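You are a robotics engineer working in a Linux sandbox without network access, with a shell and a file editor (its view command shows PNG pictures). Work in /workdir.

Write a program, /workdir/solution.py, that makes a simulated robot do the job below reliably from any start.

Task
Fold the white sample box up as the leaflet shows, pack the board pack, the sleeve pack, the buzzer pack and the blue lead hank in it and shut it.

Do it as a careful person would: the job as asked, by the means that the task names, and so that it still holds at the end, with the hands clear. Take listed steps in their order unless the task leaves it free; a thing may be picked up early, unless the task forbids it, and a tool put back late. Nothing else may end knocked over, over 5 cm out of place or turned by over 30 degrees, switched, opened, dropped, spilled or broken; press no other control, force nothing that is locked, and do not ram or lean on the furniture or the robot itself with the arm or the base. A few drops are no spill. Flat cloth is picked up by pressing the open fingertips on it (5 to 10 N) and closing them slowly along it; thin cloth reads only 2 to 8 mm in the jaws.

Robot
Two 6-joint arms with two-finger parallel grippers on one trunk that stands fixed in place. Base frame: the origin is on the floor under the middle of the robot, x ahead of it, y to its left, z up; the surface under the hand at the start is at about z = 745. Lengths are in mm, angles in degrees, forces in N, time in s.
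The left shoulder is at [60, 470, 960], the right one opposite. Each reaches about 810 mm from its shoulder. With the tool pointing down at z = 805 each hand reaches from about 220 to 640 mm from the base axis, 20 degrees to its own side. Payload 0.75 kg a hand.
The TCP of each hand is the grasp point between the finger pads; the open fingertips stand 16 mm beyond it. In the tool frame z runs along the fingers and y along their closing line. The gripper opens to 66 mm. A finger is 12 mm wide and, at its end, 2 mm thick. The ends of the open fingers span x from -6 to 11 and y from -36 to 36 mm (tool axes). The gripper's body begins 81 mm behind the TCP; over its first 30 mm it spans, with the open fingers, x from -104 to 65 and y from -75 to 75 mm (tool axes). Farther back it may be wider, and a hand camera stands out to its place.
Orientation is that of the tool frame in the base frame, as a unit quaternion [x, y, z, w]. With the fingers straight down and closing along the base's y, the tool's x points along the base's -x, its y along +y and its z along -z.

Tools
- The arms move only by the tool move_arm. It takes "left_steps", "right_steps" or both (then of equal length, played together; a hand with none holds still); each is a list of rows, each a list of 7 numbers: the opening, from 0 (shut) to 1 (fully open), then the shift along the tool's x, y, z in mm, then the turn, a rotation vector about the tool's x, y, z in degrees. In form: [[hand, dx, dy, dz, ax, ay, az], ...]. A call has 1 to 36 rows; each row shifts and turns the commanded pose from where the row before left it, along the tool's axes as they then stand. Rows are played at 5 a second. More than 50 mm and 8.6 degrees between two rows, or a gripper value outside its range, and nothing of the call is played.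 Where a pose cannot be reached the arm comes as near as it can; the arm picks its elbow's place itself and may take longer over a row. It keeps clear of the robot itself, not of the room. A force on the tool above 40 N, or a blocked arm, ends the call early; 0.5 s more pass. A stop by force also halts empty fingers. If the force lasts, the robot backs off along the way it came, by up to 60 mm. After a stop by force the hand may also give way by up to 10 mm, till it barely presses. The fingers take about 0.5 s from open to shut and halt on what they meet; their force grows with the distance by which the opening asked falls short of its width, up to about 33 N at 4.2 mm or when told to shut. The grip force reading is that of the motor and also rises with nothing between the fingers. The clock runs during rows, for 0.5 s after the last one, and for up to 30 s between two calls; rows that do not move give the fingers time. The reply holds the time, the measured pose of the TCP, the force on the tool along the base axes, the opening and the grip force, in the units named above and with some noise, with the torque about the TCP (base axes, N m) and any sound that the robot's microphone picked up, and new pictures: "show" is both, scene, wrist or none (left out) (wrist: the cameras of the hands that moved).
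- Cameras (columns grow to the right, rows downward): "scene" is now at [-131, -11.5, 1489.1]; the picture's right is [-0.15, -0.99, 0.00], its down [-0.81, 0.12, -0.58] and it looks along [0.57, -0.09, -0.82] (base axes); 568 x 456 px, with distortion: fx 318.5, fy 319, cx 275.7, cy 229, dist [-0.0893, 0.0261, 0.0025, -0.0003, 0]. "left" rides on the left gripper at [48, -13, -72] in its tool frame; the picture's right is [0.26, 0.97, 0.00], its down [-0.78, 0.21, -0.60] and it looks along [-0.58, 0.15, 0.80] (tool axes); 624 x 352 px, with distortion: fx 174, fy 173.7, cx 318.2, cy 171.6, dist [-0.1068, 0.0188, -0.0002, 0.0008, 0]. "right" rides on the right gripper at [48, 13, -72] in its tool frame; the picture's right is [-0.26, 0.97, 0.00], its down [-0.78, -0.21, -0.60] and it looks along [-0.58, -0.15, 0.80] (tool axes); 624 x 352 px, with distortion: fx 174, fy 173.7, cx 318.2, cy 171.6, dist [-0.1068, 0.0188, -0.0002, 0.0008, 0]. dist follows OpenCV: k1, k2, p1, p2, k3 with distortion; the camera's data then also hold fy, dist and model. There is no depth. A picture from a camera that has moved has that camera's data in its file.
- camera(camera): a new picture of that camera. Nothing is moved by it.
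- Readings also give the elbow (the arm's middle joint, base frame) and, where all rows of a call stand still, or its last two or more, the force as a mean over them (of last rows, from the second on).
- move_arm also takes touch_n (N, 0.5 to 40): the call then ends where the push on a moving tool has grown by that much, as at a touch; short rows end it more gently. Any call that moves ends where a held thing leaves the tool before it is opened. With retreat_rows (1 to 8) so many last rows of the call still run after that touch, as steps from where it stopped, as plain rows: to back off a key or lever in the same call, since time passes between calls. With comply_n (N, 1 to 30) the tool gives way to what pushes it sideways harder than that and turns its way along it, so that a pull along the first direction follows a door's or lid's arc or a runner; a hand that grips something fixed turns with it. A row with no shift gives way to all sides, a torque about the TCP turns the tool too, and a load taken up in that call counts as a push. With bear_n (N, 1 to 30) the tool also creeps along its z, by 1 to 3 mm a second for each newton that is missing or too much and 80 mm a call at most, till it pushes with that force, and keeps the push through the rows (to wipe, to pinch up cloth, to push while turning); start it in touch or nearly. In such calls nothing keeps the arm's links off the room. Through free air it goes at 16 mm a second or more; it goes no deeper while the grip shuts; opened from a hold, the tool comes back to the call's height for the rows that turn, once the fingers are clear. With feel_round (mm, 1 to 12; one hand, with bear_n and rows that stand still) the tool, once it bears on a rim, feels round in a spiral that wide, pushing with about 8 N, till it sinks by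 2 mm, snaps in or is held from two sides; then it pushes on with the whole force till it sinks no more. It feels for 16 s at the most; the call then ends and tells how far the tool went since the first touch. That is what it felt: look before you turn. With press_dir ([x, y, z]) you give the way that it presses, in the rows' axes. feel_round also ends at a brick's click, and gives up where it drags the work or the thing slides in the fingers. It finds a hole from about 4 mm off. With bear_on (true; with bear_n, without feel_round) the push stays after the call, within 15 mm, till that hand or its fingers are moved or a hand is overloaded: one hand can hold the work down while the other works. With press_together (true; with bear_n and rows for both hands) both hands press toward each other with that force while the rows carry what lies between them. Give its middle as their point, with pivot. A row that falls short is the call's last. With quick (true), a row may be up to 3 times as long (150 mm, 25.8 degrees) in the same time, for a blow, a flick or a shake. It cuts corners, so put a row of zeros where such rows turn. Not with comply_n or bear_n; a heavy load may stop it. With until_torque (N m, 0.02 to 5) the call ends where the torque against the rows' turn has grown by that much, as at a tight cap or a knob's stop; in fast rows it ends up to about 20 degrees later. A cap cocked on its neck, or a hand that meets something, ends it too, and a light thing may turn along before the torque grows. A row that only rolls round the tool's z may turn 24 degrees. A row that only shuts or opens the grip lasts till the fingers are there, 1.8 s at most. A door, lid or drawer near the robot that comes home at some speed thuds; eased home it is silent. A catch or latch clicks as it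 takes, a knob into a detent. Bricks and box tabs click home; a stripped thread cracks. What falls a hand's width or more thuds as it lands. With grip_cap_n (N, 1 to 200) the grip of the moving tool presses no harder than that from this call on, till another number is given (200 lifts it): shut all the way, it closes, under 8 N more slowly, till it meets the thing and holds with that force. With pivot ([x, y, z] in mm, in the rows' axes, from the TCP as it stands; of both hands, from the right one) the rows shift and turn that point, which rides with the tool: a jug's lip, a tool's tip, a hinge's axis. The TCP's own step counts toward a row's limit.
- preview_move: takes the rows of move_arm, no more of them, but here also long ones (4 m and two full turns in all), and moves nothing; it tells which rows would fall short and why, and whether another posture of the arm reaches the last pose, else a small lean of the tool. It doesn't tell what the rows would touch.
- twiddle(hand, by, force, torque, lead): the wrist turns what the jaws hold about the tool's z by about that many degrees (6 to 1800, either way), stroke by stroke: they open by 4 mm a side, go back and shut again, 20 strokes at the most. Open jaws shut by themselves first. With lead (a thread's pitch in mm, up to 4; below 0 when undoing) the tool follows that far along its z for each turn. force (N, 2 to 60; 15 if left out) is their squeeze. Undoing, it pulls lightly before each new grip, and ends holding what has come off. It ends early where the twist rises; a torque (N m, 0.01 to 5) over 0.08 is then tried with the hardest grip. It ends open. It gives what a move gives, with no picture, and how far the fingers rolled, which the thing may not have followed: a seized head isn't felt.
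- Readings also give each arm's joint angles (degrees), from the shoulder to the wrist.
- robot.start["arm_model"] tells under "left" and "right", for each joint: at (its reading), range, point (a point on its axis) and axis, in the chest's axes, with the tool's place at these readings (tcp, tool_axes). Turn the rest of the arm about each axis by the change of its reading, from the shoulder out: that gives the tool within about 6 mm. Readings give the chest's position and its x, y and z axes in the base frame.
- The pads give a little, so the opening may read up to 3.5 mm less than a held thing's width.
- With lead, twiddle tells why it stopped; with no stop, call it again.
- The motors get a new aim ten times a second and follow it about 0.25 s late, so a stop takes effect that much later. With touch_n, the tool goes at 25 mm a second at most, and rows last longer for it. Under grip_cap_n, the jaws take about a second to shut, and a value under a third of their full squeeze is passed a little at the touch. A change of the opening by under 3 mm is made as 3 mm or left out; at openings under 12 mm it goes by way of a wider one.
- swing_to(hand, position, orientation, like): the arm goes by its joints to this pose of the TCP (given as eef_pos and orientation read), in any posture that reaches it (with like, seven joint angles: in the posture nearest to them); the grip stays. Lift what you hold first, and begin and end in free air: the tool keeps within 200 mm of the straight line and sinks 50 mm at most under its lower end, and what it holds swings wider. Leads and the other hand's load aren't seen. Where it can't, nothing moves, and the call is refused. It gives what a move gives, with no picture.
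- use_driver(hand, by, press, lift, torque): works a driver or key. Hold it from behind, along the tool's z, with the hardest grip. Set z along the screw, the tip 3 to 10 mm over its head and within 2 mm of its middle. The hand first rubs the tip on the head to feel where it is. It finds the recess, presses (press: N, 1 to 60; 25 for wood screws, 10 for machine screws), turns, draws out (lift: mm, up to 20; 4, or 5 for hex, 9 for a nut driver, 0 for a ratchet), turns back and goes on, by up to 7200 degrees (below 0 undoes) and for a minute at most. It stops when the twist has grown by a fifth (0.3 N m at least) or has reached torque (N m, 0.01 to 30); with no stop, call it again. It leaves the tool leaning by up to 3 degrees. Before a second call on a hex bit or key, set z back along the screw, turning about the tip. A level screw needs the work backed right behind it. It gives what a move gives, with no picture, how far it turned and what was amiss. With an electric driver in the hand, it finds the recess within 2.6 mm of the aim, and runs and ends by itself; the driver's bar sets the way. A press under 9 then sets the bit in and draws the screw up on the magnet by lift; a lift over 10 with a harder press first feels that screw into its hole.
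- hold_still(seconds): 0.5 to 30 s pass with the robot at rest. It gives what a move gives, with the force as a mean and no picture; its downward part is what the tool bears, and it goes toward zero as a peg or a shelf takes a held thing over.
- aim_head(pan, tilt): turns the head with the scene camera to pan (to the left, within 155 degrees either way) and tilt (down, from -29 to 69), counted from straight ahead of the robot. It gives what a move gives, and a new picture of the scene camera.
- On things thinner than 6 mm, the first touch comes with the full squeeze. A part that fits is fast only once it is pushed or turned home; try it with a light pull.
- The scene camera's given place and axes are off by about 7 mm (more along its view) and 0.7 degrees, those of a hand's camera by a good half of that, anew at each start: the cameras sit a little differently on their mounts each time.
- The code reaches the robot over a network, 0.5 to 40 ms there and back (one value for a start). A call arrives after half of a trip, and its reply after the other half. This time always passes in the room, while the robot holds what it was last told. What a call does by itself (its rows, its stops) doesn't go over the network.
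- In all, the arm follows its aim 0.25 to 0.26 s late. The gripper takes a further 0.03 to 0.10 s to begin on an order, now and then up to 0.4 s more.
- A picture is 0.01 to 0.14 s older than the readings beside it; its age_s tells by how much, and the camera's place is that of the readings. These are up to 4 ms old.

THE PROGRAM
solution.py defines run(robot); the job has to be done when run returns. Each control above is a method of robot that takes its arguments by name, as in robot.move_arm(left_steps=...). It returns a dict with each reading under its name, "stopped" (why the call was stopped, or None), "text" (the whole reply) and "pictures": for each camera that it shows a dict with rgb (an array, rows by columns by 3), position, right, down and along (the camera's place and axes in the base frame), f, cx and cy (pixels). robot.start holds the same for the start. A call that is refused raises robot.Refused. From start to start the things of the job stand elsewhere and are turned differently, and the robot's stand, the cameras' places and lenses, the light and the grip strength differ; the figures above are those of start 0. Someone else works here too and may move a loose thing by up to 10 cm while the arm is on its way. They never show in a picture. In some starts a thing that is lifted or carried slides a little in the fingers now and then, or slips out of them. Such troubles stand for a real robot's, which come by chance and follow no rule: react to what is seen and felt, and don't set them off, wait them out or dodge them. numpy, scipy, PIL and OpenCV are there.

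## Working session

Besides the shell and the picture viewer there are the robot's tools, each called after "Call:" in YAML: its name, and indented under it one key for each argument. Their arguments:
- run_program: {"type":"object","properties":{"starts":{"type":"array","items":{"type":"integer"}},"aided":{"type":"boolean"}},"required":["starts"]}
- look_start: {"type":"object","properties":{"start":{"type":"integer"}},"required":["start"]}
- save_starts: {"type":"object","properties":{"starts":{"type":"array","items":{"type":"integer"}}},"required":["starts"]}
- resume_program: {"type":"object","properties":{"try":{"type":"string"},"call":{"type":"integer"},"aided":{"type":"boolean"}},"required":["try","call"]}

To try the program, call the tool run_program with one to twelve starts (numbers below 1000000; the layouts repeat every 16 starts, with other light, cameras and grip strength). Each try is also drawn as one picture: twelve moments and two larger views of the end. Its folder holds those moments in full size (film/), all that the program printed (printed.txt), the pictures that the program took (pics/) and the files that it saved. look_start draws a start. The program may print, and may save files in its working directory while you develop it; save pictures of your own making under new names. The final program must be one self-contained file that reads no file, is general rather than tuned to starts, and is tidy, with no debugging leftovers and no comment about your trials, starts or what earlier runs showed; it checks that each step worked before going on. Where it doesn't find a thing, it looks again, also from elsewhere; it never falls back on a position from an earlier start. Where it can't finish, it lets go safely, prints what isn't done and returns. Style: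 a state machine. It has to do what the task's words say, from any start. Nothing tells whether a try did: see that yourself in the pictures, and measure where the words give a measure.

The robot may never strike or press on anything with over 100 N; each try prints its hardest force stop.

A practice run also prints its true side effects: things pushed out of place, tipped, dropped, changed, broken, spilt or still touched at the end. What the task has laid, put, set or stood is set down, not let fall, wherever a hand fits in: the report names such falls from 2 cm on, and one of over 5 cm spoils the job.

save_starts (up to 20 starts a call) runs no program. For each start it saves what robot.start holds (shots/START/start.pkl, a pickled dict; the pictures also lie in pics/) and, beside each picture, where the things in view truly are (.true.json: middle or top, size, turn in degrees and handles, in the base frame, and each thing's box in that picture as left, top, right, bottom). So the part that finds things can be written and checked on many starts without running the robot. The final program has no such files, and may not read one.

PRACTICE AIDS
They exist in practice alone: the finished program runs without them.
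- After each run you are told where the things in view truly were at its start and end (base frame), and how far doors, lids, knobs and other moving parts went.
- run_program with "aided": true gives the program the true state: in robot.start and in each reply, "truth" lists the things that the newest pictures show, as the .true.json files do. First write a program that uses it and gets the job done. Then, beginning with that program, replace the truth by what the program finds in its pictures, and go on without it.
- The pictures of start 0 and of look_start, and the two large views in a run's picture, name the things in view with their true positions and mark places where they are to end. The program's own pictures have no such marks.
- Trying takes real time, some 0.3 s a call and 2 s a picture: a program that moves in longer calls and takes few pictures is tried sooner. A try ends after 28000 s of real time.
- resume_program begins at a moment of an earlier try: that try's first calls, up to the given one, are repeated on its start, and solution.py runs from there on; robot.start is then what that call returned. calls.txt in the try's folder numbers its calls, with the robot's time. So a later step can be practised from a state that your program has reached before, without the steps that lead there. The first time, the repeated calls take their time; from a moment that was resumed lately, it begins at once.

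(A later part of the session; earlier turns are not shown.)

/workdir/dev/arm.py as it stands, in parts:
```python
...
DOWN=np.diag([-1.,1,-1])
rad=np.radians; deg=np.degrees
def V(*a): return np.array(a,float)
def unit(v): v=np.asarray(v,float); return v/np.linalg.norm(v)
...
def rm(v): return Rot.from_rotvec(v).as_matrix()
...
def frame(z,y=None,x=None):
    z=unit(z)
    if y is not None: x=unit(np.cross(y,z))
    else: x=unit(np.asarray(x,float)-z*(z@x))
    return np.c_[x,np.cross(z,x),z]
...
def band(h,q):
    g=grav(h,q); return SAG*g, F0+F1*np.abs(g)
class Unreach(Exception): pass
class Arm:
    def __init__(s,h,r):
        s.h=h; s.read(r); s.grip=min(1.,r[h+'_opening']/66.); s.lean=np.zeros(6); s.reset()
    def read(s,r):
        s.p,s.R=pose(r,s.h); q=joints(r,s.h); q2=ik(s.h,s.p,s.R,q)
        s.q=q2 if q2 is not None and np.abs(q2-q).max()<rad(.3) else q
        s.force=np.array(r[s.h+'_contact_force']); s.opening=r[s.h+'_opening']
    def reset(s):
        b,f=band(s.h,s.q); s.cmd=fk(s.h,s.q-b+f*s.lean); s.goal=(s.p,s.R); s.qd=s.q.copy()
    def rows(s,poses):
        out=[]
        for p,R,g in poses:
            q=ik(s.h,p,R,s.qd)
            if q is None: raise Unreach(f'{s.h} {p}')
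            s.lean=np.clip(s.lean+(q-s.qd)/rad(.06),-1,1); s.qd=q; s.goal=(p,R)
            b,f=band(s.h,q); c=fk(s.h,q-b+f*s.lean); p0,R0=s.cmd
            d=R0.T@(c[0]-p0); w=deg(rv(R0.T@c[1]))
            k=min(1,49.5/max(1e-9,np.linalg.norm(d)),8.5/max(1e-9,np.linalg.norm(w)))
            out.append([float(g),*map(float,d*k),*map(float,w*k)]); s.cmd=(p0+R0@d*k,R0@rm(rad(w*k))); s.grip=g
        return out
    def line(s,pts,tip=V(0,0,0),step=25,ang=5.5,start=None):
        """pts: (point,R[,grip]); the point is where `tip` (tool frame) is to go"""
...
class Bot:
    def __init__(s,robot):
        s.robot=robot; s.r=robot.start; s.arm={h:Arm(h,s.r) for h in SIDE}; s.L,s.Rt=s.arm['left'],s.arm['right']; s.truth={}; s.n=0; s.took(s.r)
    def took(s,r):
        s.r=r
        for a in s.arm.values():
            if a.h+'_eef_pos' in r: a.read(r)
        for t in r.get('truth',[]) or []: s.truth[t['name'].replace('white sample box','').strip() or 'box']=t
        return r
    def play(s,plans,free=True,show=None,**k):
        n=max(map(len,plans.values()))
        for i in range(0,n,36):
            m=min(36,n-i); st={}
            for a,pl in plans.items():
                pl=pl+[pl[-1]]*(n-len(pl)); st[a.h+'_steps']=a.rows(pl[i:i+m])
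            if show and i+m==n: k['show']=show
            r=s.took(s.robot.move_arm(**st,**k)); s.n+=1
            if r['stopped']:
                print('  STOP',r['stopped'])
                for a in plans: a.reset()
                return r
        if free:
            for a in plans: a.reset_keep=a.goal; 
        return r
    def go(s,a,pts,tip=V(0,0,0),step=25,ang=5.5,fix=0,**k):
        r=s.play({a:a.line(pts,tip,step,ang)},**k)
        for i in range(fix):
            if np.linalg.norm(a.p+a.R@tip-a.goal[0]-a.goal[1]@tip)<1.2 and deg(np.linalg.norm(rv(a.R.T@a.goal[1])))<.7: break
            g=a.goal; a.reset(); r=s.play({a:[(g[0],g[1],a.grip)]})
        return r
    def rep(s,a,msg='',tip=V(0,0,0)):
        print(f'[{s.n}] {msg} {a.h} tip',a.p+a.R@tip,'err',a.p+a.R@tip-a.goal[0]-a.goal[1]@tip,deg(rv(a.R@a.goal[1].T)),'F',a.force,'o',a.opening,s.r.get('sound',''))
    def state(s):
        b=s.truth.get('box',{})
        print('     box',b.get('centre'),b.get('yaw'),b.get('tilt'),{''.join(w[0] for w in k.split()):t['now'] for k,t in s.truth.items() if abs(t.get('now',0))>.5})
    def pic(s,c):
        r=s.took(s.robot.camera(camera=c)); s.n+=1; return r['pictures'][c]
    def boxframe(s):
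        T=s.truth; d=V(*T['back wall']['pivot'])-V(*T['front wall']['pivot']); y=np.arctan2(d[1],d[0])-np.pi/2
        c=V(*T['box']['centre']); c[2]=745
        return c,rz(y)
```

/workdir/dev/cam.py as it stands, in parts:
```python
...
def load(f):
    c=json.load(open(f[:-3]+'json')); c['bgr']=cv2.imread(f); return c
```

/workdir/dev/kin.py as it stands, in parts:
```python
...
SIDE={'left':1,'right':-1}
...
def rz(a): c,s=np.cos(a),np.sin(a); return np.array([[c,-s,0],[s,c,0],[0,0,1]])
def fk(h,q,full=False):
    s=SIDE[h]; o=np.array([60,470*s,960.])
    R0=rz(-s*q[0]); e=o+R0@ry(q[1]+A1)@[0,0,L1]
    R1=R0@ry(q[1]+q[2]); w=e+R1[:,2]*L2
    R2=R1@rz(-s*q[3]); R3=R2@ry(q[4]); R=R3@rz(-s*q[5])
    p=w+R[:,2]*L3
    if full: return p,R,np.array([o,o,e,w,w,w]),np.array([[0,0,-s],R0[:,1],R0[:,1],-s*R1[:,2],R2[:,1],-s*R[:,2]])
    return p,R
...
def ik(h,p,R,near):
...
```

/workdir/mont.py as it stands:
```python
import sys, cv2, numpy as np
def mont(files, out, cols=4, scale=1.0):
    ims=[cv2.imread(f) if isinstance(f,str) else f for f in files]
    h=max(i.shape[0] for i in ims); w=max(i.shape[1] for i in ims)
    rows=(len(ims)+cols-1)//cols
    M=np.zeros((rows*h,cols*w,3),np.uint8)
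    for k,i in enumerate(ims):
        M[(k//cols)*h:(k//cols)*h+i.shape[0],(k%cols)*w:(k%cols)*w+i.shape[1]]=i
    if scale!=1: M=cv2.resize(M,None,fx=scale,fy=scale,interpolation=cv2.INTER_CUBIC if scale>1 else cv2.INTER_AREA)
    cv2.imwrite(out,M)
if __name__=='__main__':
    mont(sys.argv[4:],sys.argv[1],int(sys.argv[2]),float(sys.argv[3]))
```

View /workdir/v/a.png

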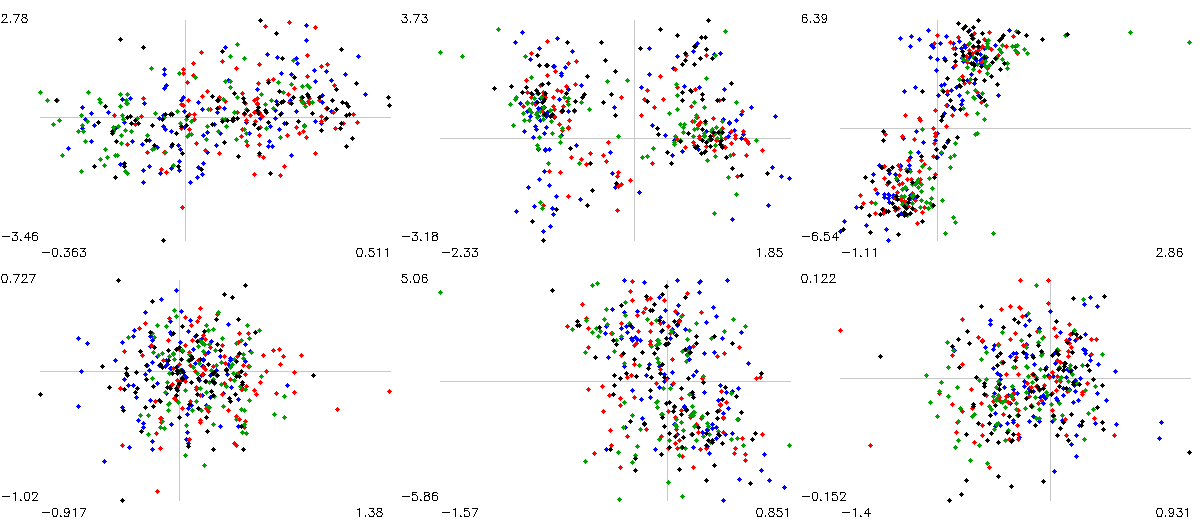

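```bash
cd /workdir; python3 - <<'E'
s=open('dev/arm.py').read()
s=s.replace("class Unreach","KP=V(100,265,227,78,37,10)\nclass Unreach")
s=s.replace("s.lean=np.zeros(6); s.reset()","s.lean=np.zeros(6); s.push=np.zeros(3); s.tip=V(0,0,16); s.reset()")
s=s.replace("""        b,f=band(s.h,s.q); s.cmd=fk(s.h,s.q-b+f*s.lean); s.goal""","""        s.cmd=s.command(s.q); s.goal""")
s=s.replace("""    def rows(s,poses):""","""    def command(s,q):
        b,f=band(s.h,q); lean=s.lean; dq=0
        if s.push.any():
            p,R,O,A=fk(s.h,q,True); tau=np.cross(A,p+R@s.tip-O)@s.push*1e-3; dq=tau/KP
        return fk(s.h,q-b+f*lean+dq)
    def rows(s,poses):""")
s=s.replace("b,f=band(s.h,q); c=fk(s.h,q-b+f*s.lean); p0,R0=s.cmd","c=s.command(q); p0,R0=s.cmd")
s=s.replace("""            if r['stopped']:""","""            for key in r:
                if 'out of reach' in key: print('  REACH',key[:5],r[key])
            if r['stopped']:""")
open('dev/arm.py','w').write(s)
E
cat > solution.py <<'E'
import sys; sys.path.insert(0,'/workdir/dev')
from arm import *
def run(robot):
    B=Bot(robot); L,R=B.L,B.Rt
    c,M=B.boxframe(); W=lambda *p:c+M@V(*p)
    TIP=V(0,0,16)
    RL=frame(V(0,0,-1),x=M@V(0,1,0))
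    B.go(L,[(W(0,-10,150),RL,.5),(W(0,-10,20),RL,.5)],TIP,fix=1); B.rep(L,'above',TIP)
    B.go(L,[(W(0,-10,0),RL)],TIP,step=4); B.rep(L,'down',TIP)
    for f in (3,6,10):
        L.push=V(0,0,-f); B.play({L:[(*L.goal,L.grip)]}); B.rep(L,f'f{f}',TIP)
    e=rad(35)
    RR=frame(M@V(0,np.cos(e),-np.sin(e)),y=M@V(0,1,1))
    LT=V(0,-34,16)
    B.go(R,[(W(0,-215,150),RR,1),(W(0,-215,20),RR,1)],LT,fix=1); B.rep(R,'above',LT)
    B.go(R,[(W(0,-215,-6),RR)],LT,step=4); B.rep(R,'down',LT)
    for y in (-200,-190,-185,-180,-175,-170,-160):
        B.go(R,[(W(0,y,-6),RR)],LT,step=3,show='wrist' if y in (-200,-185,-175,-160) else None); B.rep(R,f'y{y}',LT); B.state()
    B.pic('left')
E
```

```text
(no output)
```

Call:
run_program:
  starts: [2]
  aided: true

```text
start 2: the program ran to its end; ended at 23 s after 17 calls; force stops 0; side effects: kit box is still touched; picture: runs/007_start2/film.png
truly, at the start (base frame, mm): white sample box middle [463.0, 227.0, 746.0], turned 8.0 degrees; board pack middle [607.0, -44.0, 755.0], turned -72.0 degrees; white sample box inside top [463.0, 229.0, 748.0], turned 8.0 degrees; sleeve pack middle [318.0, -6.0, 754.0], turned -167.0 degrees; buzzer pack middle [394.0, -221.0, 754.0], turned 146.0 degrees; blue lead hank middle [426.0, -139.0, 755.0], turned -144.0 degrees; white sample box left front ear middle [366.0, 107.0, 746.0], turned to -0.0 degrees (shut 90.0, open 0.0); white sample box left side middle [352.0, 211.0, 746.0], turned to 0.0 degrees (shut 90.0, open 0.0); white sample box front wall middle [477.0, 123.0, 746.0], turned to -0.0 degrees (shut 90.0, open 0.0); white sample box left back ear middle [338.0, 315.0, 746.0], turned to 0.0 degrees (shut 90.0, open 0.0); white sample box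 wall top middle [481.0, 94.0, 746.0], turned to -0.0 degrees (shut 90.0, open 0.0); white sample box inner wall middle [485.0, 66.0, 746.0], turned to -0.0 degrees (shut 90.0, open 0.0); white sample box back wall middle [448.0, 331.0, 746.0], turned to -0.0 degrees (shut 90.0, open 0.0); white sample box right front ear middle [588.0, 138.0, 746.0], turned to -0.0 degrees (shut 90.0, open 0.0); white sample box left lid wing middle [334.0, 418.0, 746.0], turned to 0.0 degrees (shut 90.0, open 0.0); white sample box right side middle [574.0, 242.0, 746.0], turned to 0.0 degrees (shut 90.0, open 0.0)
truly, at the end (base frame, mm): white sample box middle [463.0, 227.0, 746.0], turned 8.0 degrees; board pack middle [607.0, -44.0, 755.0], turned -72.0 degrees; white sample box inside top [463.0, 229.0, 748.0], turned 8.0 degrees; sleeve pack middle [318.0, -6.0, 754.0], turned -167.0 degrees; buzzer pack middle [394.0, -221.0, 754.0], turned 146.0 degrees; blue lead hank middle [426.0, -139.0, 755.0], turned -144.0 degrees; white sample box inner wall middle [485.0, 66.0, 747.0], turned to -0.0 degrees (shut 90.0, open 0.0); white sample box wall top middle [481.0, 94.0, 747.0], turned to -0.0 degrees (shut 90.0, open 0.0); white sample box front wall middle [477.0, 123.0, 746.0], turned to 0.0 degrees (shut 90.0, open 0.0); white sample box right side middle [574.0, 242.0, 746.0], turned to 0.0 degrees (shut 90.0, open 0.0); white sample box left side middle [352.0, 211.0, 746.0], turned to 0.0 degrees (shut 90.0, open 0.0); white sample box back wall middle [449.0, 331.0, 746.0], turned to 0.0 degrees (shut 90.0, open 0.0); white sample box right front ear middle [588.0, 138.0, 747.0], turned to 0.0 degrees (shut 90.0, open 0.0); white sample box left front ear middle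 [367.0, 107.0, 747.0], turned to -0.0 degrees (shut 90.0, open 0.0); white sample box right back ear middle [560.0, 346.0, 747.0], turned to 0.0 degrees (shut 90.0, open 0.0); white sample box left back ear middle [338.0, 315.0, 746.0], turned to 0.0 degrees (shut 90.0, open 0.0)
truly, parts that move: white sample box left front ear turns from 90 (shut) to 0 (open) degrees: -0 at the start, -0 to -0 on the way, -0 at the end; white sample box left side turns from 90 (shut) to 0 (open) degrees: 0 at the start, 0 to 0 on the way, 0 at the end; white sample box front wall turns from 90 (shut) to 0 (open) degrees: -0 at the start, -0 to -0 on the way, 0 at the end; white sample box left back ear turns from 90 (shut) to 0 (open) degrees: 0 at the start, 0 to 0 on the way, 0 at the end; white sample box wall top turns from 90 (shut) to 0 (open) degrees: -0 at the start, -0 to -0 on the way, -0 at the end; white sample box inner wall turns from 90 (shut) to 0 (open) degrees: -0 at the start, -0 to -0 on the way, -0 at the end; white sample box back wall turns from 90 (shut) to 0 (open) degrees: -0 at the start, -0 to -0 on the way, 0 at the end; white sample box right front ear turns from 90 (shut) to 0 (open) degrees: -0 at the start, -0 to -0 on the way, 0 at the end
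[2] above left tip [464.4 217.6 764.2] err [ 0.   0.5 -0.8] [0.1 0.2 0.2] F [-6.1  4.  -3.9] o 32.7 
[3] down left tip [465.4 217.5 747.6] err [1.  0.5 2.6] [ 0.2 -0.2  0.2] F [-3.1  3.2  9.6] o 32.3 
[4] f3 left tip [465.5 217.4 747.5] err [1.1 0.4 2.5] [ 0.2 -0.2  0.2] F [-0.4  1.8 14.1] o 32.3 
[5] f6 left tip [465.7 217.6 747.4] err [1.3 0.5 2.4] [ 0.2 -0.3  0.4] F [ 6.9 -3.3 17.7] o 32.3 
[6] f10 left tip [465.7 217.6 747.4] err [1.3 0.5 2.4] [ 0.2 -0.3  0.4] F [ 4.5 -2.1 20.3] o 32.3 
[8] above right tip [495.6  14.3 765.1] err [2.6 0.2 0.1] [ 0.2 -0.6 -0.2] F [ 5.1  3.9 -7.3] o 66.1 
[9] down right tip [494.6  13.2 739.9] err [ 1.6 -0.9  0.9] [ 0.2 -0.6 -0.1] F [-19.5 -13.3   7.8] o 66.1 
[10] y-200 right tip [491.6  28.1 739.5] err [ 0.7 -0.9  0.5] [ 0.3 -0.6 -0.1] F [-19.5 -16.9   7.9] o 66.1 
     box [463.0, 227.0, 746.0] 8.0 0 {}
[11] y-190 right tip [490.8  38.8 739.4] err [ 1.3 -0.1  0.4] [ 0.3 -0.7 -0.2] F [-21.5 -17.7   8.2] o 66.1 
     box [463.0, 227.0, 746.0] 8.0 0 {}
[12] y-185 right tip [490.7  44.1 739.6] err [1.8 0.3 0.6] [ 0.3 -0.6 -0.3] F [-21.9 -18.6   6.7] o 66.1 
     box [463.0, 227.0, 746.0] 8.0 0 {}
[13] y-180 right tip [489.6  48.9 739.7] err [1.5 0.1 0.7] [ 0.3 -0.4 -0.1] F [-22.8 -17.6   7.2] o 66.1 
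     box [463.0, 227.0, 746.0] 8.0 0 {}
[14] y-175 right tip [487.7  52.7 740.4] err [ 0.3 -1.   1.4] [ 0.3 -0.3  0.1] F [-21.2 -17.7   6.6] o 66.1 
     box [463.0, 227.0, 746.0] 8.0 0 {}
[15] y-170 right tip [485.6  56.3 741.3] err [-1.1 -2.4  2.3] [ 0.4 -0.2  0.1] F [-22.4 -18.7   8.4] o 66.1 
     box [463.0, 227.0, 746.0] 8.0 0 {}
  REACH right row 1 (row 1: joint 2 at its end (1 is at the shoulder); short by 4.0 mm and 0.0 degrees)
[16] y-160 right tip [485.7  56.5 741.3] err [  0.4 -12.1   2.3] [ 0.4 -0.2  0.1] F [-21.5 -18.1   7.1] o 66.1 
     box [463.0, 227.0, 746.0] 8.0 0 {}
```

```bash
cd /workdir; cat > show.py <<'E'
import sys,glob,cv2,numpy as np,os
from mont import mont
# show.py run [cols] [scale] [filter...]   ; crop hand cams to the middle with CROP env
d=sorted(glob.glob(f'runs/{sys.argv[1]}*'))[-1] if not os.path.isdir(sys.argv[1]) else sys.argv[1]
cols=int(sys.argv[2]); sc=float(sys.argv[3]); sel=sys.argv[4:]
fs=[f for f in sorted(glob.glob(d+'/pics/*.png')) if not os.path.basename(f).startswith('000')]
if sel:
    if sel[0].startswith('-') : fs=fs[int(sel[0]):]
    elif ':' in sel[0]: a,b=sel[0].split(':'); fs=fs[int(a or 0):int(b) if b else None]
    else: fs=[f for f in fs if any(s in os.path.basename(f) for s in sel)]
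ims=[]
for f in fs:
    im=cv2.imread(f)
    if 'scene' in f:
        x0,y0,w=map(int,os.environ.get('SC','110,90,312').split(',')); h=int(w*352/624)
        im=cv2.resize(im[y0:y0+h,x0:x0+w],(624,352),interpolation=cv2.INTER_CUBIC)
    elif 'CROP' in os.environ:
        x0,y0,w=map(int,os.environ['CROP'].split(',')); h=int(w*352/624)
        im=cv2.resize(im[y0:y0+h,x0:x0+w],(624,352),interpolation=cv2.INTER_CUBIC)
    cv2.putText(im,os.path.basename(f)[:-4],(4,345),0,.7,(0,255,255),2); ims.append(im)
mont(ims,'v/a.png',cols,sc); print(d,len(fs))
E
python3 show.py 007 3 .8
```

```text
runs/007_start2 5
```

View /workdir/v/a.png

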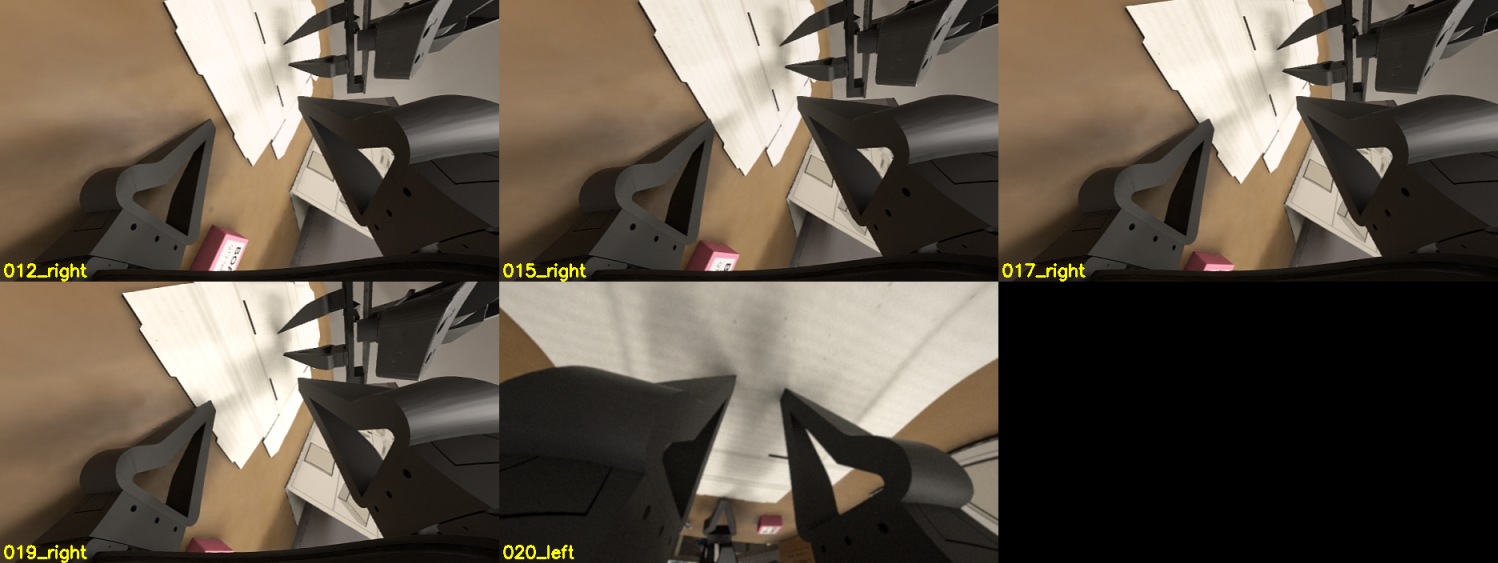

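```bash
cd /workdir; cat >> dev/arm.py <<'E'
    def touch(s,a,tip,d=V(0,0,-1),far=50,step=6,lag=3.5,force=2):
        a.tip=tip; p=a.goal[0]+a.goal[1]@tip; R=a.goal[1]; e0=(p-a.p-a.R@tip)@d
        for k in range(1,int(far/step)+1):
            s.go(a,[(p+d*step*k,R)],tip,step=3)
            e=(p+d*step*k-a.p-a.R@tip)@d
            if e>lag+max(0,e0):
                hit=p+d*(step*k-e); a.push=d*force; a.qd=ik(a.h,hit-R@tip,R,a.q); s.play({a:[(hit-R@tip,R,a.grip)]}); return hit
        print('no touch'); return None
    def press(s,a,f):
        a.push=np.asarray(f,float); s.play({a:[(*a.goal,a.grip)]})
E
cat > solution.py <<'E'
import sys; sys.path.insert(0,'/workdir/dev')
from arm import *
def run(robot):
    B=Bot(robot); L,R=B.L,B.Rt
    c,M=B.boxframe(); W=lambda *p:c+M@V(*p)
    TIP=V(0,0,16)
    RL=frame(V(0,0,-1),x=M@V(0,1,0))
    B.go(L,[(W(0,-10,150),RL,.5),(W(0,-10,15),RL,.5)],TIP,fix=1); B.rep(L,'above',TIP)
    B.touch(L,TIP,force=12); B.rep(L,'down',TIP)
    e=rad(35)
    RR=frame(M@V(0,np.cos(e),-np.sin(e)),y=M@V(0,1,1))
    LT=V(0,-34,16)
    B.go(R,[(W(0,-205,150),RR,1),(W(0,-205,10),RR,1)],LT,fix=1); B.rep(R,'above',LT)
    z=B.touch(R,LT)[2]-745; B.rep(R,'down',LT)
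    for y in (-195,-190,-185,-180,-175,-170,-160):
        B.go(R,[(W(0,y,z),RR)],LT,step=3,show='wrist' if y in (-195,-185,-175,-160) else None); B.rep(R,f'y{y}',LT); B.state()
    for dz in (4,8,12):
        B.go(R,[(W(0,y,z+dz),RR)],LT,step=3,show='wrist' if dz==12 else None); B.rep(R,f'y{y}',LT); B.state()
E
```

```text
(no output)
```

Call:
run_program:
  starts: [4]
  aided: true

```text
start 4: the program ran to its end; ended at 26 s after 21 calls; force stops 0; side effects: kit box is still touched; kit box inner is still touched; picture: runs/008_start4/film.png
truly, at the start (base frame, mm): white sample box middle [375.0, 219.0, 746.0], turned 20.0 degrees; board pack middle [312.0, -40.0, 755.0], turned 61.0 degrees; white sample box inside top [375.0, 220.0, 748.0], turned 20.0 degrees; sleeve pack middle [549.0, -122.0, 754.0], turned 86.0 degrees; buzzer pack middle [477.0, -52.0, 754.0], turned -164.0 degrees; blue lead hank middle [338.0, -173.0, 755.0], turned -64.0 degrees; white sample box front wall middle [412.0, 121.0, 746.0], turned to -0.0 degrees (shut 90.0, open 0.0); white sample box wall top middle [422.0, 93.0, 746.0], turned to -0.0 degrees (shut 90.0, open 0.0); white sample box left side middle [270.0, 180.0, 746.0], turned to 0.0 degrees (shut 90.0, open 0.0); white sample box left front ear middle [307.0, 81.0, 746.0], turned to -0.0 degrees (shut 90.0, open 0.0); white sample box inner wall middle [432.0, 67.0, 746.0], turned to -0.0 degrees (shut 90.0, open 0.0); white sample box right side middle [480.0, 258.0, 746.0], turned to -0.0 degrees (shut 90.0, open 0.0); white sample box right front ear middle [517.0, 159.0, 746.0], turned to -0.0 degrees (shut 90.0, open 0.0); white sample box back wall middle [339.0, 317.0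, 746.0], turned to -0.0 degrees (shut 90.0, open 0.0); white sample box left back ear middle [234.0, 277.0, 746.0], turned to 0.0 degrees (shut 90.0, open 0.0); white sample box right back ear middle [444.0, 356.0, 746.0], turned to 0.0 degrees (shut 90.0, open 0.0)
truly, at the end (base frame, mm): white sample box middle [375.0, 220.0, 746.0], turned 21.0 degrees; board pack middle [312.0, -40.0, 755.0], turned 61.0 degrees; white sample box inside top [374.0, 222.0, 748.0], turned 21.0 degrees; sleeve pack middle [549.0, -122.0, 754.0], turned 86.0 degrees; buzzer pack middle [477.0, -52.0, 754.0], turned -164.0 degrees; blue lead hank middle [338.0, -173.0, 755.0], turned -64.0 degrees; white sample box inner wall middle [433.0, 69.0, 748.0], turned to 0.2 degrees (shut 90.0, open 0.0); white sample box wall top middle [422.0, 96.0, 747.0], turned to 0.4 degrees (shut 90.0, open 0.0); white sample box front wall middle [412.0, 123.0, 747.0], turned to 1.0 degrees (shut 90.0, open 0.0); white sample box left side middle [270.0, 180.0, 746.0], turned to 0.0 degrees (shut 90.0, open 0.0); white sample box right side middle [480.0, 260.0, 746.0], turned to 0.0 degrees (shut 90.0, open 0.0); white sample box back wall middle [337.0, 318.0, 746.0], turned to 0.0 degrees (shut 90.0, open 0.0); white sample box right front ear middle [517.0, 162.0, 747.0], turned to -0.0 degrees (shut 90.0, open 0.0); white sample box left front ear middle [308.0, 82.0, 747.0], turned to 0.0 degrees (shut 90.0, open 0.0); white sample box left back ear middle [233.0, 278.0, 747.0], turned to 0.0 degrees (shut 90.0, open 0.0); white sample box right back ear middle [442.0, 358.0, 746.0], turned to 0.0 degrees (shut 90.0, open 0.0)
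truly, parts that move: white sample box front wall turns from 90 (shut) to 0 (open) degrees: -0 at the start, -0 to 1 on the way, 1 at the end; white sample box wall top turns from 90 (shut) to 0 (open) degrees: -0 at the start, -0 to 0.4 on the way, 0.4 at the end; white sample box left side turns from 90 (shut) to 0 (open) degrees: 0 at the start, 0 to 0 on the way, 0 at the end; white sample box left front ear turns from 90 (shut) to 0 (open) degrees: -0 at the start, -0 to -0 on the way, 0 at the end; white sample box inner wall turns from 90 (shut) to 0 (open) degrees: -0 at the start, -0 to 0.2 on the way, 0.2 at the end; white sample box right side turns from 90 (shut) to 0 (open) degrees: -0 at the start, -0 to -0 on the way, 0 at the end; white sample box right front ear turns from 90 (shut) to 0 (open) degrees: -0 at the start, -0 to -0 on the way, -0 at the end; white sample box back wall turns from 90 (shut) to 0 (open) degrees: -0 at the start, -0 to -0 on the way, 0 at the end
[2] above left tip [377.6 209.9 758.1] err [-0.8  0.3 -1.9] [0.1 0.2 0.1] F [-1.   2.9 -8. ] o 33.1 
[6] down left tip [378.9 208.5 748.6] err [ 0.5 -1.1  0. ] [-0.1 -0.5 -0.4] F [ 7.6 -5.  19.1] o 33.1 
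[8] above right tip [445.5  26.4 751.7] err [-0.9 -0.4 -3.3] [0.  0.1 0.1] F [20.8 15.7 -9.1] o 66.1 
[11] down right tip [447.9  28.7 746.7] err [ 1.5  1.9 -0.1] [ 0.7 -0.1 -0.4] F [-1.8 -1.   6.4] o 65.5 
[12] y-195 right tip [446.8  32.8 744.9] err [ 3.9 -3.4 -1.9] [ 0.  -0.2 -0.8] F [-17.9 -17.8  10.1] o 65.8 
     box [375.0, 219.0, 746.0] 20.0 0 {}
[13] y-190 right tip [446.9  35.9 744.9] err [ 5.8 -5.  -1.9] [-0.1 -0.1 -0.7] F [-15.8 -19.2  11.3] o 65.8 
     box [375.0, 219.0, 746.0] 20.0 0 {}
[14] y-185 right tip [445.6  39.8 744.8] err [ 6.2 -5.7 -2. ] [-0.2 -0.2 -0.6] F [-15.  -17.1   9.7] o 65.8 
     box [375.0, 219.0, 746.0] 20.0 0 {}
[15] y-180 right tip [444.   44.1 744.8] err [ 6.3 -6.1 -2. ] [-0.2 -0.2 -0.6] F [-14.8 -17.5   7.6] o 65.8 
     box [375.0, 219.0, 746.0] 20.0 0 {}
[16] y-175 right tip [446.2  46.6 744.8] err [10.2 -8.3 -2. ] [-0.4 -0.3 -1. ] F [-14.3 -20.   10.1] o 66.1 
     box [375.0, 219.0, 746.0] 20.0 0 {}
[17] y-170 right tip [447.6  47.3 744.8] err [ 13.4 -12.3  -2. ] [-0.5 -0.4 -1.3] F [-15.  -24.9   9.9] o 66.1 
     box [375.0, 219.0, 746.0] 20.0 0 {}
[18] y-160 right tip [453.2  50.8 744.5] err [ 22.5 -18.2  -2.3] [-0.7 -0.6 -2. ] F [-12.9 -28.5  11.1] o 66.1 
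     box [375.0, 220.0, 746.0] 21.0 0 {}
[19] y-160 right tip [451.1  50.2 744.3] err [ 20.4 -18.8  -6.5] [-1.1 -0.9 -1.8] F [14.3 -1.1 -6.3] o 66.1 
     box [375.0, 220.0, 746.0] 21.0 0 {}
[20] y-160 right tip [450.4  50.1 744.2] err [ 19.7 -18.9 -10.6] [-1.1 -0.6 -1.9] F [18.4  2.3 -8.9] o 66.1 
     box [375.0, 220.0, 746.0] 21.0 0 {}
[21] y-160 right tip [450.   49.9 747. ] err [ 19.2 -19.1 -11.8] [-1.3 -0.5 -1.9] F [ 25.5   9.8 -10.8] o 66.1 
     box [375.0, 220.0, 746.0] 21.0 0 {'fw': 1.0}
```

```bash
cd /workdir; python3 show.py 008 3 .8
```

```text
runs/008_start4 5
```

View /workdir/v/a.png

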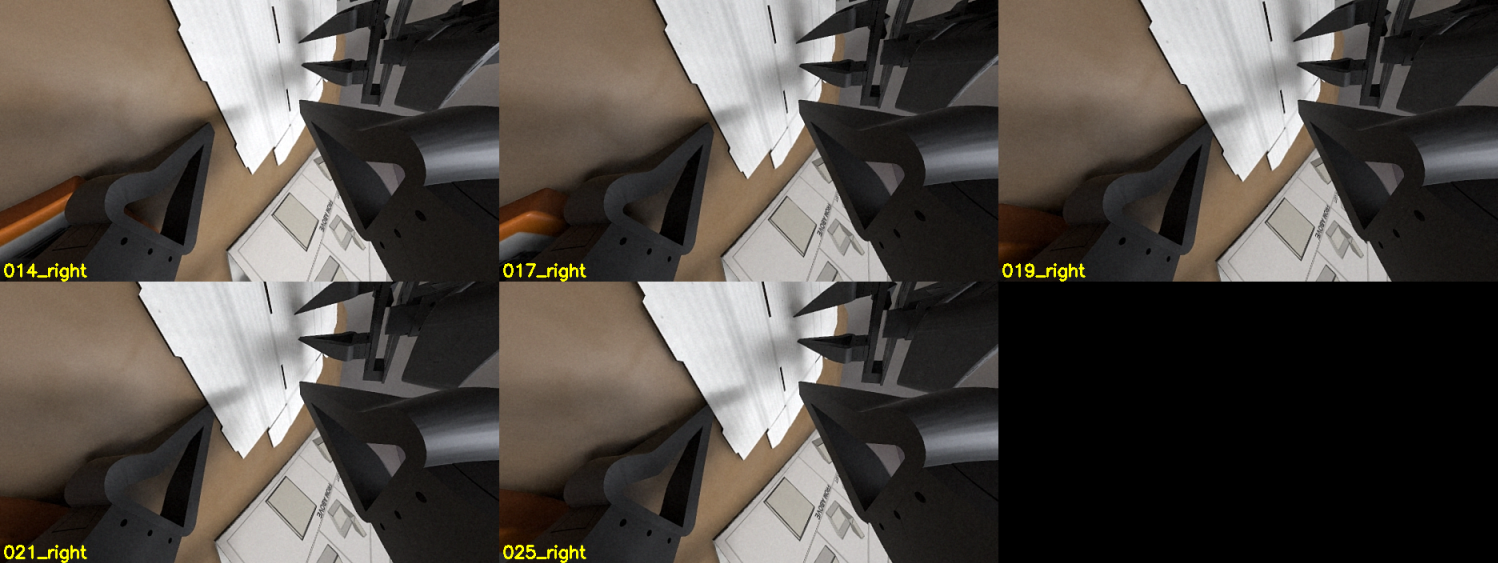

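```bash
cd /workdir; python3 - <<'E'
s=open('dev/arm.py').read()
s=s.replace("s.truth={}; s.n=0; s.took(s.r)","""s.truth={}; s.n=0; s.mem={}
        if s.r['time']>0:
            import glob
            for f in sorted(glob.glob('/workdir/runs/*/states.pkl'))[::-1]:
                with open(f,'rb') as fh:
                    try:
                        while 1:
                            k,st=pickle.load(fh)
                            if abs(k[0]-s.r['time'])<.051 and np.abs(V(*k[1:])-V(*s.r['left_eef_pos'],*s.r['right_eef_pos'])).max()<.6: break
                    except EOFError: continue
                s.arm,s.truth,s.n,s.mem=st; s.L,s.Rt=s.arm['left'],s.arm['right']; print('resumed',f,s.n); break
            else: print('no state')
        s.took(s.r)
    def save(s):
        with open('states.pkl','ab') as fh: pickle.dump(((s.r['time'],*s.L.p,*s.Rt.p),(s.arm,s.truth,s.n,s.mem)),fh)""")
s=s.replace("**st,**k)); s.n+=1","**st,**k)); s.n+=1; s.save()").replace("camera=c)); s.n+=1;","camera=c)); s.n+=1; s.save();")
s=s.replace("KP=V(100,","KP=V(70,")
open('dev/arm.py','w').write(s)
s=open('solution.py').read()
s=s[:s.index("    for y in (-195")]+'''    B.go(R,[(W(0,-178,z),RR)],LT,step=3); B.rep(R,'edge',LT); B.state()
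    R.push=M@V(0,5,0)
    for dz in (4,8,12,20,30,45):
        B.go(R,[(W(0,-79-np.sqrt(99**2-dz**2),z+dz),RR)],LT,step=3,show='wrist' if dz>=12 else None); B.rep(R,f'dz{dz}',LT); B.state()
'''
open('solution.py','w').write(s)
E
```

```text
(no output)
```

Call:
run_program:
  starts: [4]
  aided: true

```text
start 4: the program ran to its end; ended at 25 s after 18 calls; force stops 0; side effects: kit box is still touched; picture: runs/009_start4/film.png
truly, at the start (base frame, mm): white sample box middle [375.0, 219.0, 746.0], turned 20.0 degrees; board pack middle [312.0, -40.0, 755.0], turned 61.0 degrees; white sample box inside top [375.0, 220.0, 748.0], turned 20.0 degrees; sleeve pack middle [549.0, -122.0, 754.0], turned 86.0 degrees; buzzer pack middle [477.0, -52.0, 754.0], turned -164.0 degrees; blue lead hank middle [338.0, -173.0, 755.0], turned -64.0 degrees; white sample box front wall middle [412.0, 121.0, 746.0], turned to -0.0 degrees (shut 90.0, open 0.0); white sample box wall top middle [422.0, 93.0, 746.0], turned to -0.0 degrees (shut 90.0, open 0.0); white sample box left side middle [270.0, 180.0, 746.0], turned to 0.0 degrees (shut 90.0, open 0.0); white sample box left front ear middle [307.0, 81.0, 746.0], turned to -0.0 degrees (shut 90.0, open 0.0); white sample box inner wall middle [432.0, 67.0, 746.0], turned to -0.0 degrees (shut 90.0, open 0.0); white sample box right side middle [480.0, 258.0, 746.0], turned to -0.0 degrees (shut 90.0, open 0.0); white sample box right front ear middle [517.0, 159.0, 746.0], turned to -0.0 degrees (shut 90.0, open 0.0); white sample box back wall middle [339.0, 317.0, 746.0], turned to -0.0 degrees (shut 90.0, open 0.0); white sample box left back ear middle [234.0, 277.0, 746.0],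 turned to 0.0 degrees (shut 90.0, open 0.0); white sample box right back ear middle [444.0, 356.0, 746.0], turned to 0.0 degrees (shut 90.0, open 0.0)
truly, at the end (base frame, mm): white sample box middle [375.0, 220.0, 746.0], turned 20.0 degrees; board pack middle [312.0, -40.0, 755.0], turned 61.0 degrees; white sample box inside top [374.0, 221.0, 748.0], turned 20.0 degrees; sleeve pack middle [549.0, -122.0, 754.0], turned 86.0 degrees; buzzer pack middle [477.0, -52.0, 754.0], turned -164.0 degrees; blue lead hank middle [338.0, -173.0, 755.0], turned -64.0 degrees; white sample box inner wall middle [431.0, 68.0, 750.0], turned to 0.5 degrees (shut 90.0, open 0.0); white sample box wall top middle [422.0, 94.0, 747.0], turned to 6.7 degrees (shut 90.0, open 0.0); white sample box front wall middle [411.0, 121.0, 746.0], turned to -0.0 degrees (shut 90.0, open 0.0); white sample box left side middle [270.0, 180.0, 747.0], turned to 0.1 degrees (shut 90.0, open 0.0); white sample box back wall middle [339.0, 318.0, 746.0], turned to 0.0 degrees (shut 90.0, open 0.0); white sample box right side middle [480.0, 259.0, 746.0], turned to 0.0 degrees (shut 90.0, open 0.0); white sample box left front ear middle [307.0, 82.0, 747.0], turned to 0.0 degrees (shut 90.0, open 0.0); white sample box right front ear middle [517.0, 160.0, 747.0], turned to -0.0 degrees (shut 90.0, open 0.0); white sample box left back ear middle [234.0, 278.0, 747.0], turned to 0.0 degrees (shut 90.0, open 0.0); white sample box right back ear middle [444.0, 356.0, 746.0], turned to 0.0 degrees (shut 90.0, open 0.0)
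truly, parts that move: white sample box front wall turns from 90 (shut) to 0 (open) degrees: -0 at the start, -0 to 5.1 on the way, -0 at the end; white sample box wall top turns from 90 (shut) to 0 (open) degrees: -0 at the start, -0 to 22 on the way, 6.7 at the end; white sample box left side turns from 90 (shut) to 0 (open) degrees: 0 at the start, 0 to 0.1 on the way, 0.1 at the end; white sample box left front ear turns from 90 (shut) to 0 (open) degrees: -0 at the start, -0 to -0 on the way, 0 at the end; white sample box inner wall turns from 90 (shut) to 0 (open) degrees: -0 at the start, -0 to 15.7 on the way, 0.5 at the end; white sample box right side turns from 90 (shut) to 0 (open) degrees: -0 at the start, -0 to -0 on the way, 0 at the end; white sample box right front ear turns from 90 (shut) to 0 (open) degrees: -0 at the start, -0 to -0 on the way, -0 at the end; white sample box back wall turns from 90 (shut) to 0 (open) degrees: -0 at the start, -0 to -0 on the way, 0 at the end
[2] above left tip [378.4 210.  758.9] err [-0.1  0.4 -1.1] [ 0.   0.  -0.6] F [ 6.3 -4.8 -6.9] o 33.1 
[6] down left tip [378.3 209.9 748.5] err [-0.1  0.3  0. ] [ 0.  -0.2 -0.8] F [ 8.4 -5.7 21.3] o 33.1 
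[8] above right tip [445.8  26.6 752.7] err [-0.6 -0.3 -2.3] [ 0.1  0.4 -0.2] F [10.7  8.9 -8.9] o 66.1 
[11] down right tip [447.8  28.1 747. ] err [1.3 1.2 0.1] [ 0.4 -0.1 -0.4] F [-8.7 -6.1  8.5] o 65.8 
[12] edge right tip [443.7  45.1 744.7] err [ 6.7 -7.1 -2.2] [-0.4 -0.4 -0.6] F [-14.3 -18.    9.3] o 66.1 
     box [376.0, 218.0, 746.0] 20.0 0 {}
[13] dz4 right tip [441.3  45.3 744.9] err [ 4.3 -6.9 -6. ] [-0.5 -0.4 -0.1] F [ 27.    5.3 -11. ] o 66.1 
     box [375.0, 219.0, 746.0] 20.0 0 {}
[14] dz8 right tip [440.7  45.3 748.9] err [ 3.8 -7.2 -6.1] [-0.7 -0.4  0. ] F [ 25.9   5.2 -10.7] o 66.1 
     box [375.0, 219.0, 746.0] 20.0 0 {'wt': 1.3, 'iw': 1.3}
[15] dz12 right tip [440.4  46.1 754.1] err [ 3.7 -6.8 -4.8] [-0.5 -0.3  0. ] F [ 23.8   2.9 -10.8] o 66.1 
     box [375.0, 219.0, 746.0] 20.0 0 {'wt': 4.3, 'iw': 4.3}
[16] dz20 right tip [439.3  49.8 766.5] err [ 3.  -4.2 -0.4] [-0.3 -0.3  0. ] F [22.3  3.4 -7.5] o 66.1 
     box [375.0, 219.0, 746.0] 20.0 0 {'wt': 11.3, 'iw': 11.3}
[17] dz30 right tip [435.8  59.2 786.5] err [0.4 2.7 9.5] [ 0.6 -1.   0.6] F [13.  -1.9 -3.2] o 66.1 
     box [375.0, 219.0, 746.0] 20.0 0 {'fw': 5.1, 'wt': 22.0, 'iw': 15.7}
[18] dz45 right tip [413.7  76.3 796.4] err [-19.6  14.    4.5] [0.7 0.1 2.1] F [-4.  -4.5 -7. ] o 65.8 
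     box [375.0, 220.0, 746.0] 20.0 0 {'wt': 6.7}
```

```bash
cd /workdir; python3 show.py 009 4 .6
```

```text
runs/009_start4 4
```

View /workdir/v/a.png

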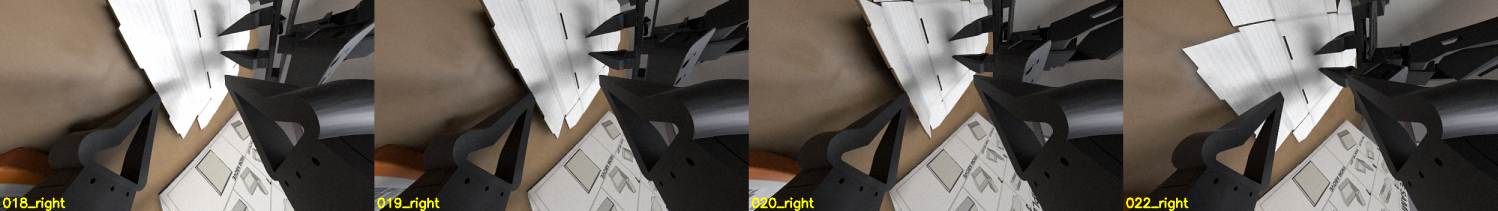

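```bash
cd /workdir
cat > solution.py <<'E'
import sys; sys.path.insert(0,'/workdir/dev')
from arm import *
def ok(a,pts):
    q=a.qd
    for p,R,g in pts:
        q2=ik(a.h,p,R,q)
        if q2 is None or q2[4]<.35 or q2[4]>2.0 or q2[2]<.5 or q2[2]>2.5 or q2[1]>1.15 or np.abs(q2[[3,5]]).max()>2.9 or np.abs(q2-q).max()>.3: return False
        w=p-R[:,2]*200
        if w[0]<260 and w[2]<950 or p[0]<270: return False
        q=q2
    return True
def run(robot):
    B=Bot(robot); L,R=B.L,B.Rt; rng=np.random.default_rng(1)
    c,M=B.boxframe(); W=lambda *p:c+M@V(*p); log=[]
    for a,o,n in ((L,R,26),(R,L,14)):
        B.go(o,[(V(300,SIDE[o.h]*480,1080),DOWN)])
        for k in range(n):
            while 1:
                Rr=rm(np.r_[rng.uniform(-.6,.6,2),0])@rz(rng.uniform(-2,2))@DOWN
                t=W(rng.uniform(-100,100),rng.uniform(-160,200),0); d=Rr@unit(V(-.15,0,1)); h=rng.uniform(130,260)
                p=t+d*h/d[2]-Rr@V(48,0,-72)
                if p[2]<800 or p[0]>520: continue
                pts=a.line([(p,Rr,[1,0,.5][k%3])],step=35,ang=7)
                if ok(a,pts): break
            r=B.play({a:pts+[pts[-1]]*2},show='wrist'); B.rep(a)
            log.append((a.h,r,a.lean.copy()))
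    B.go(R,[(V(300,-480,1080),DOWN)]); B.pic('scene'); log.append(('scene',B.r,None))
    pickle.dump(log,open('log.pkl','wb'))
E
```

```text
(no output)
```

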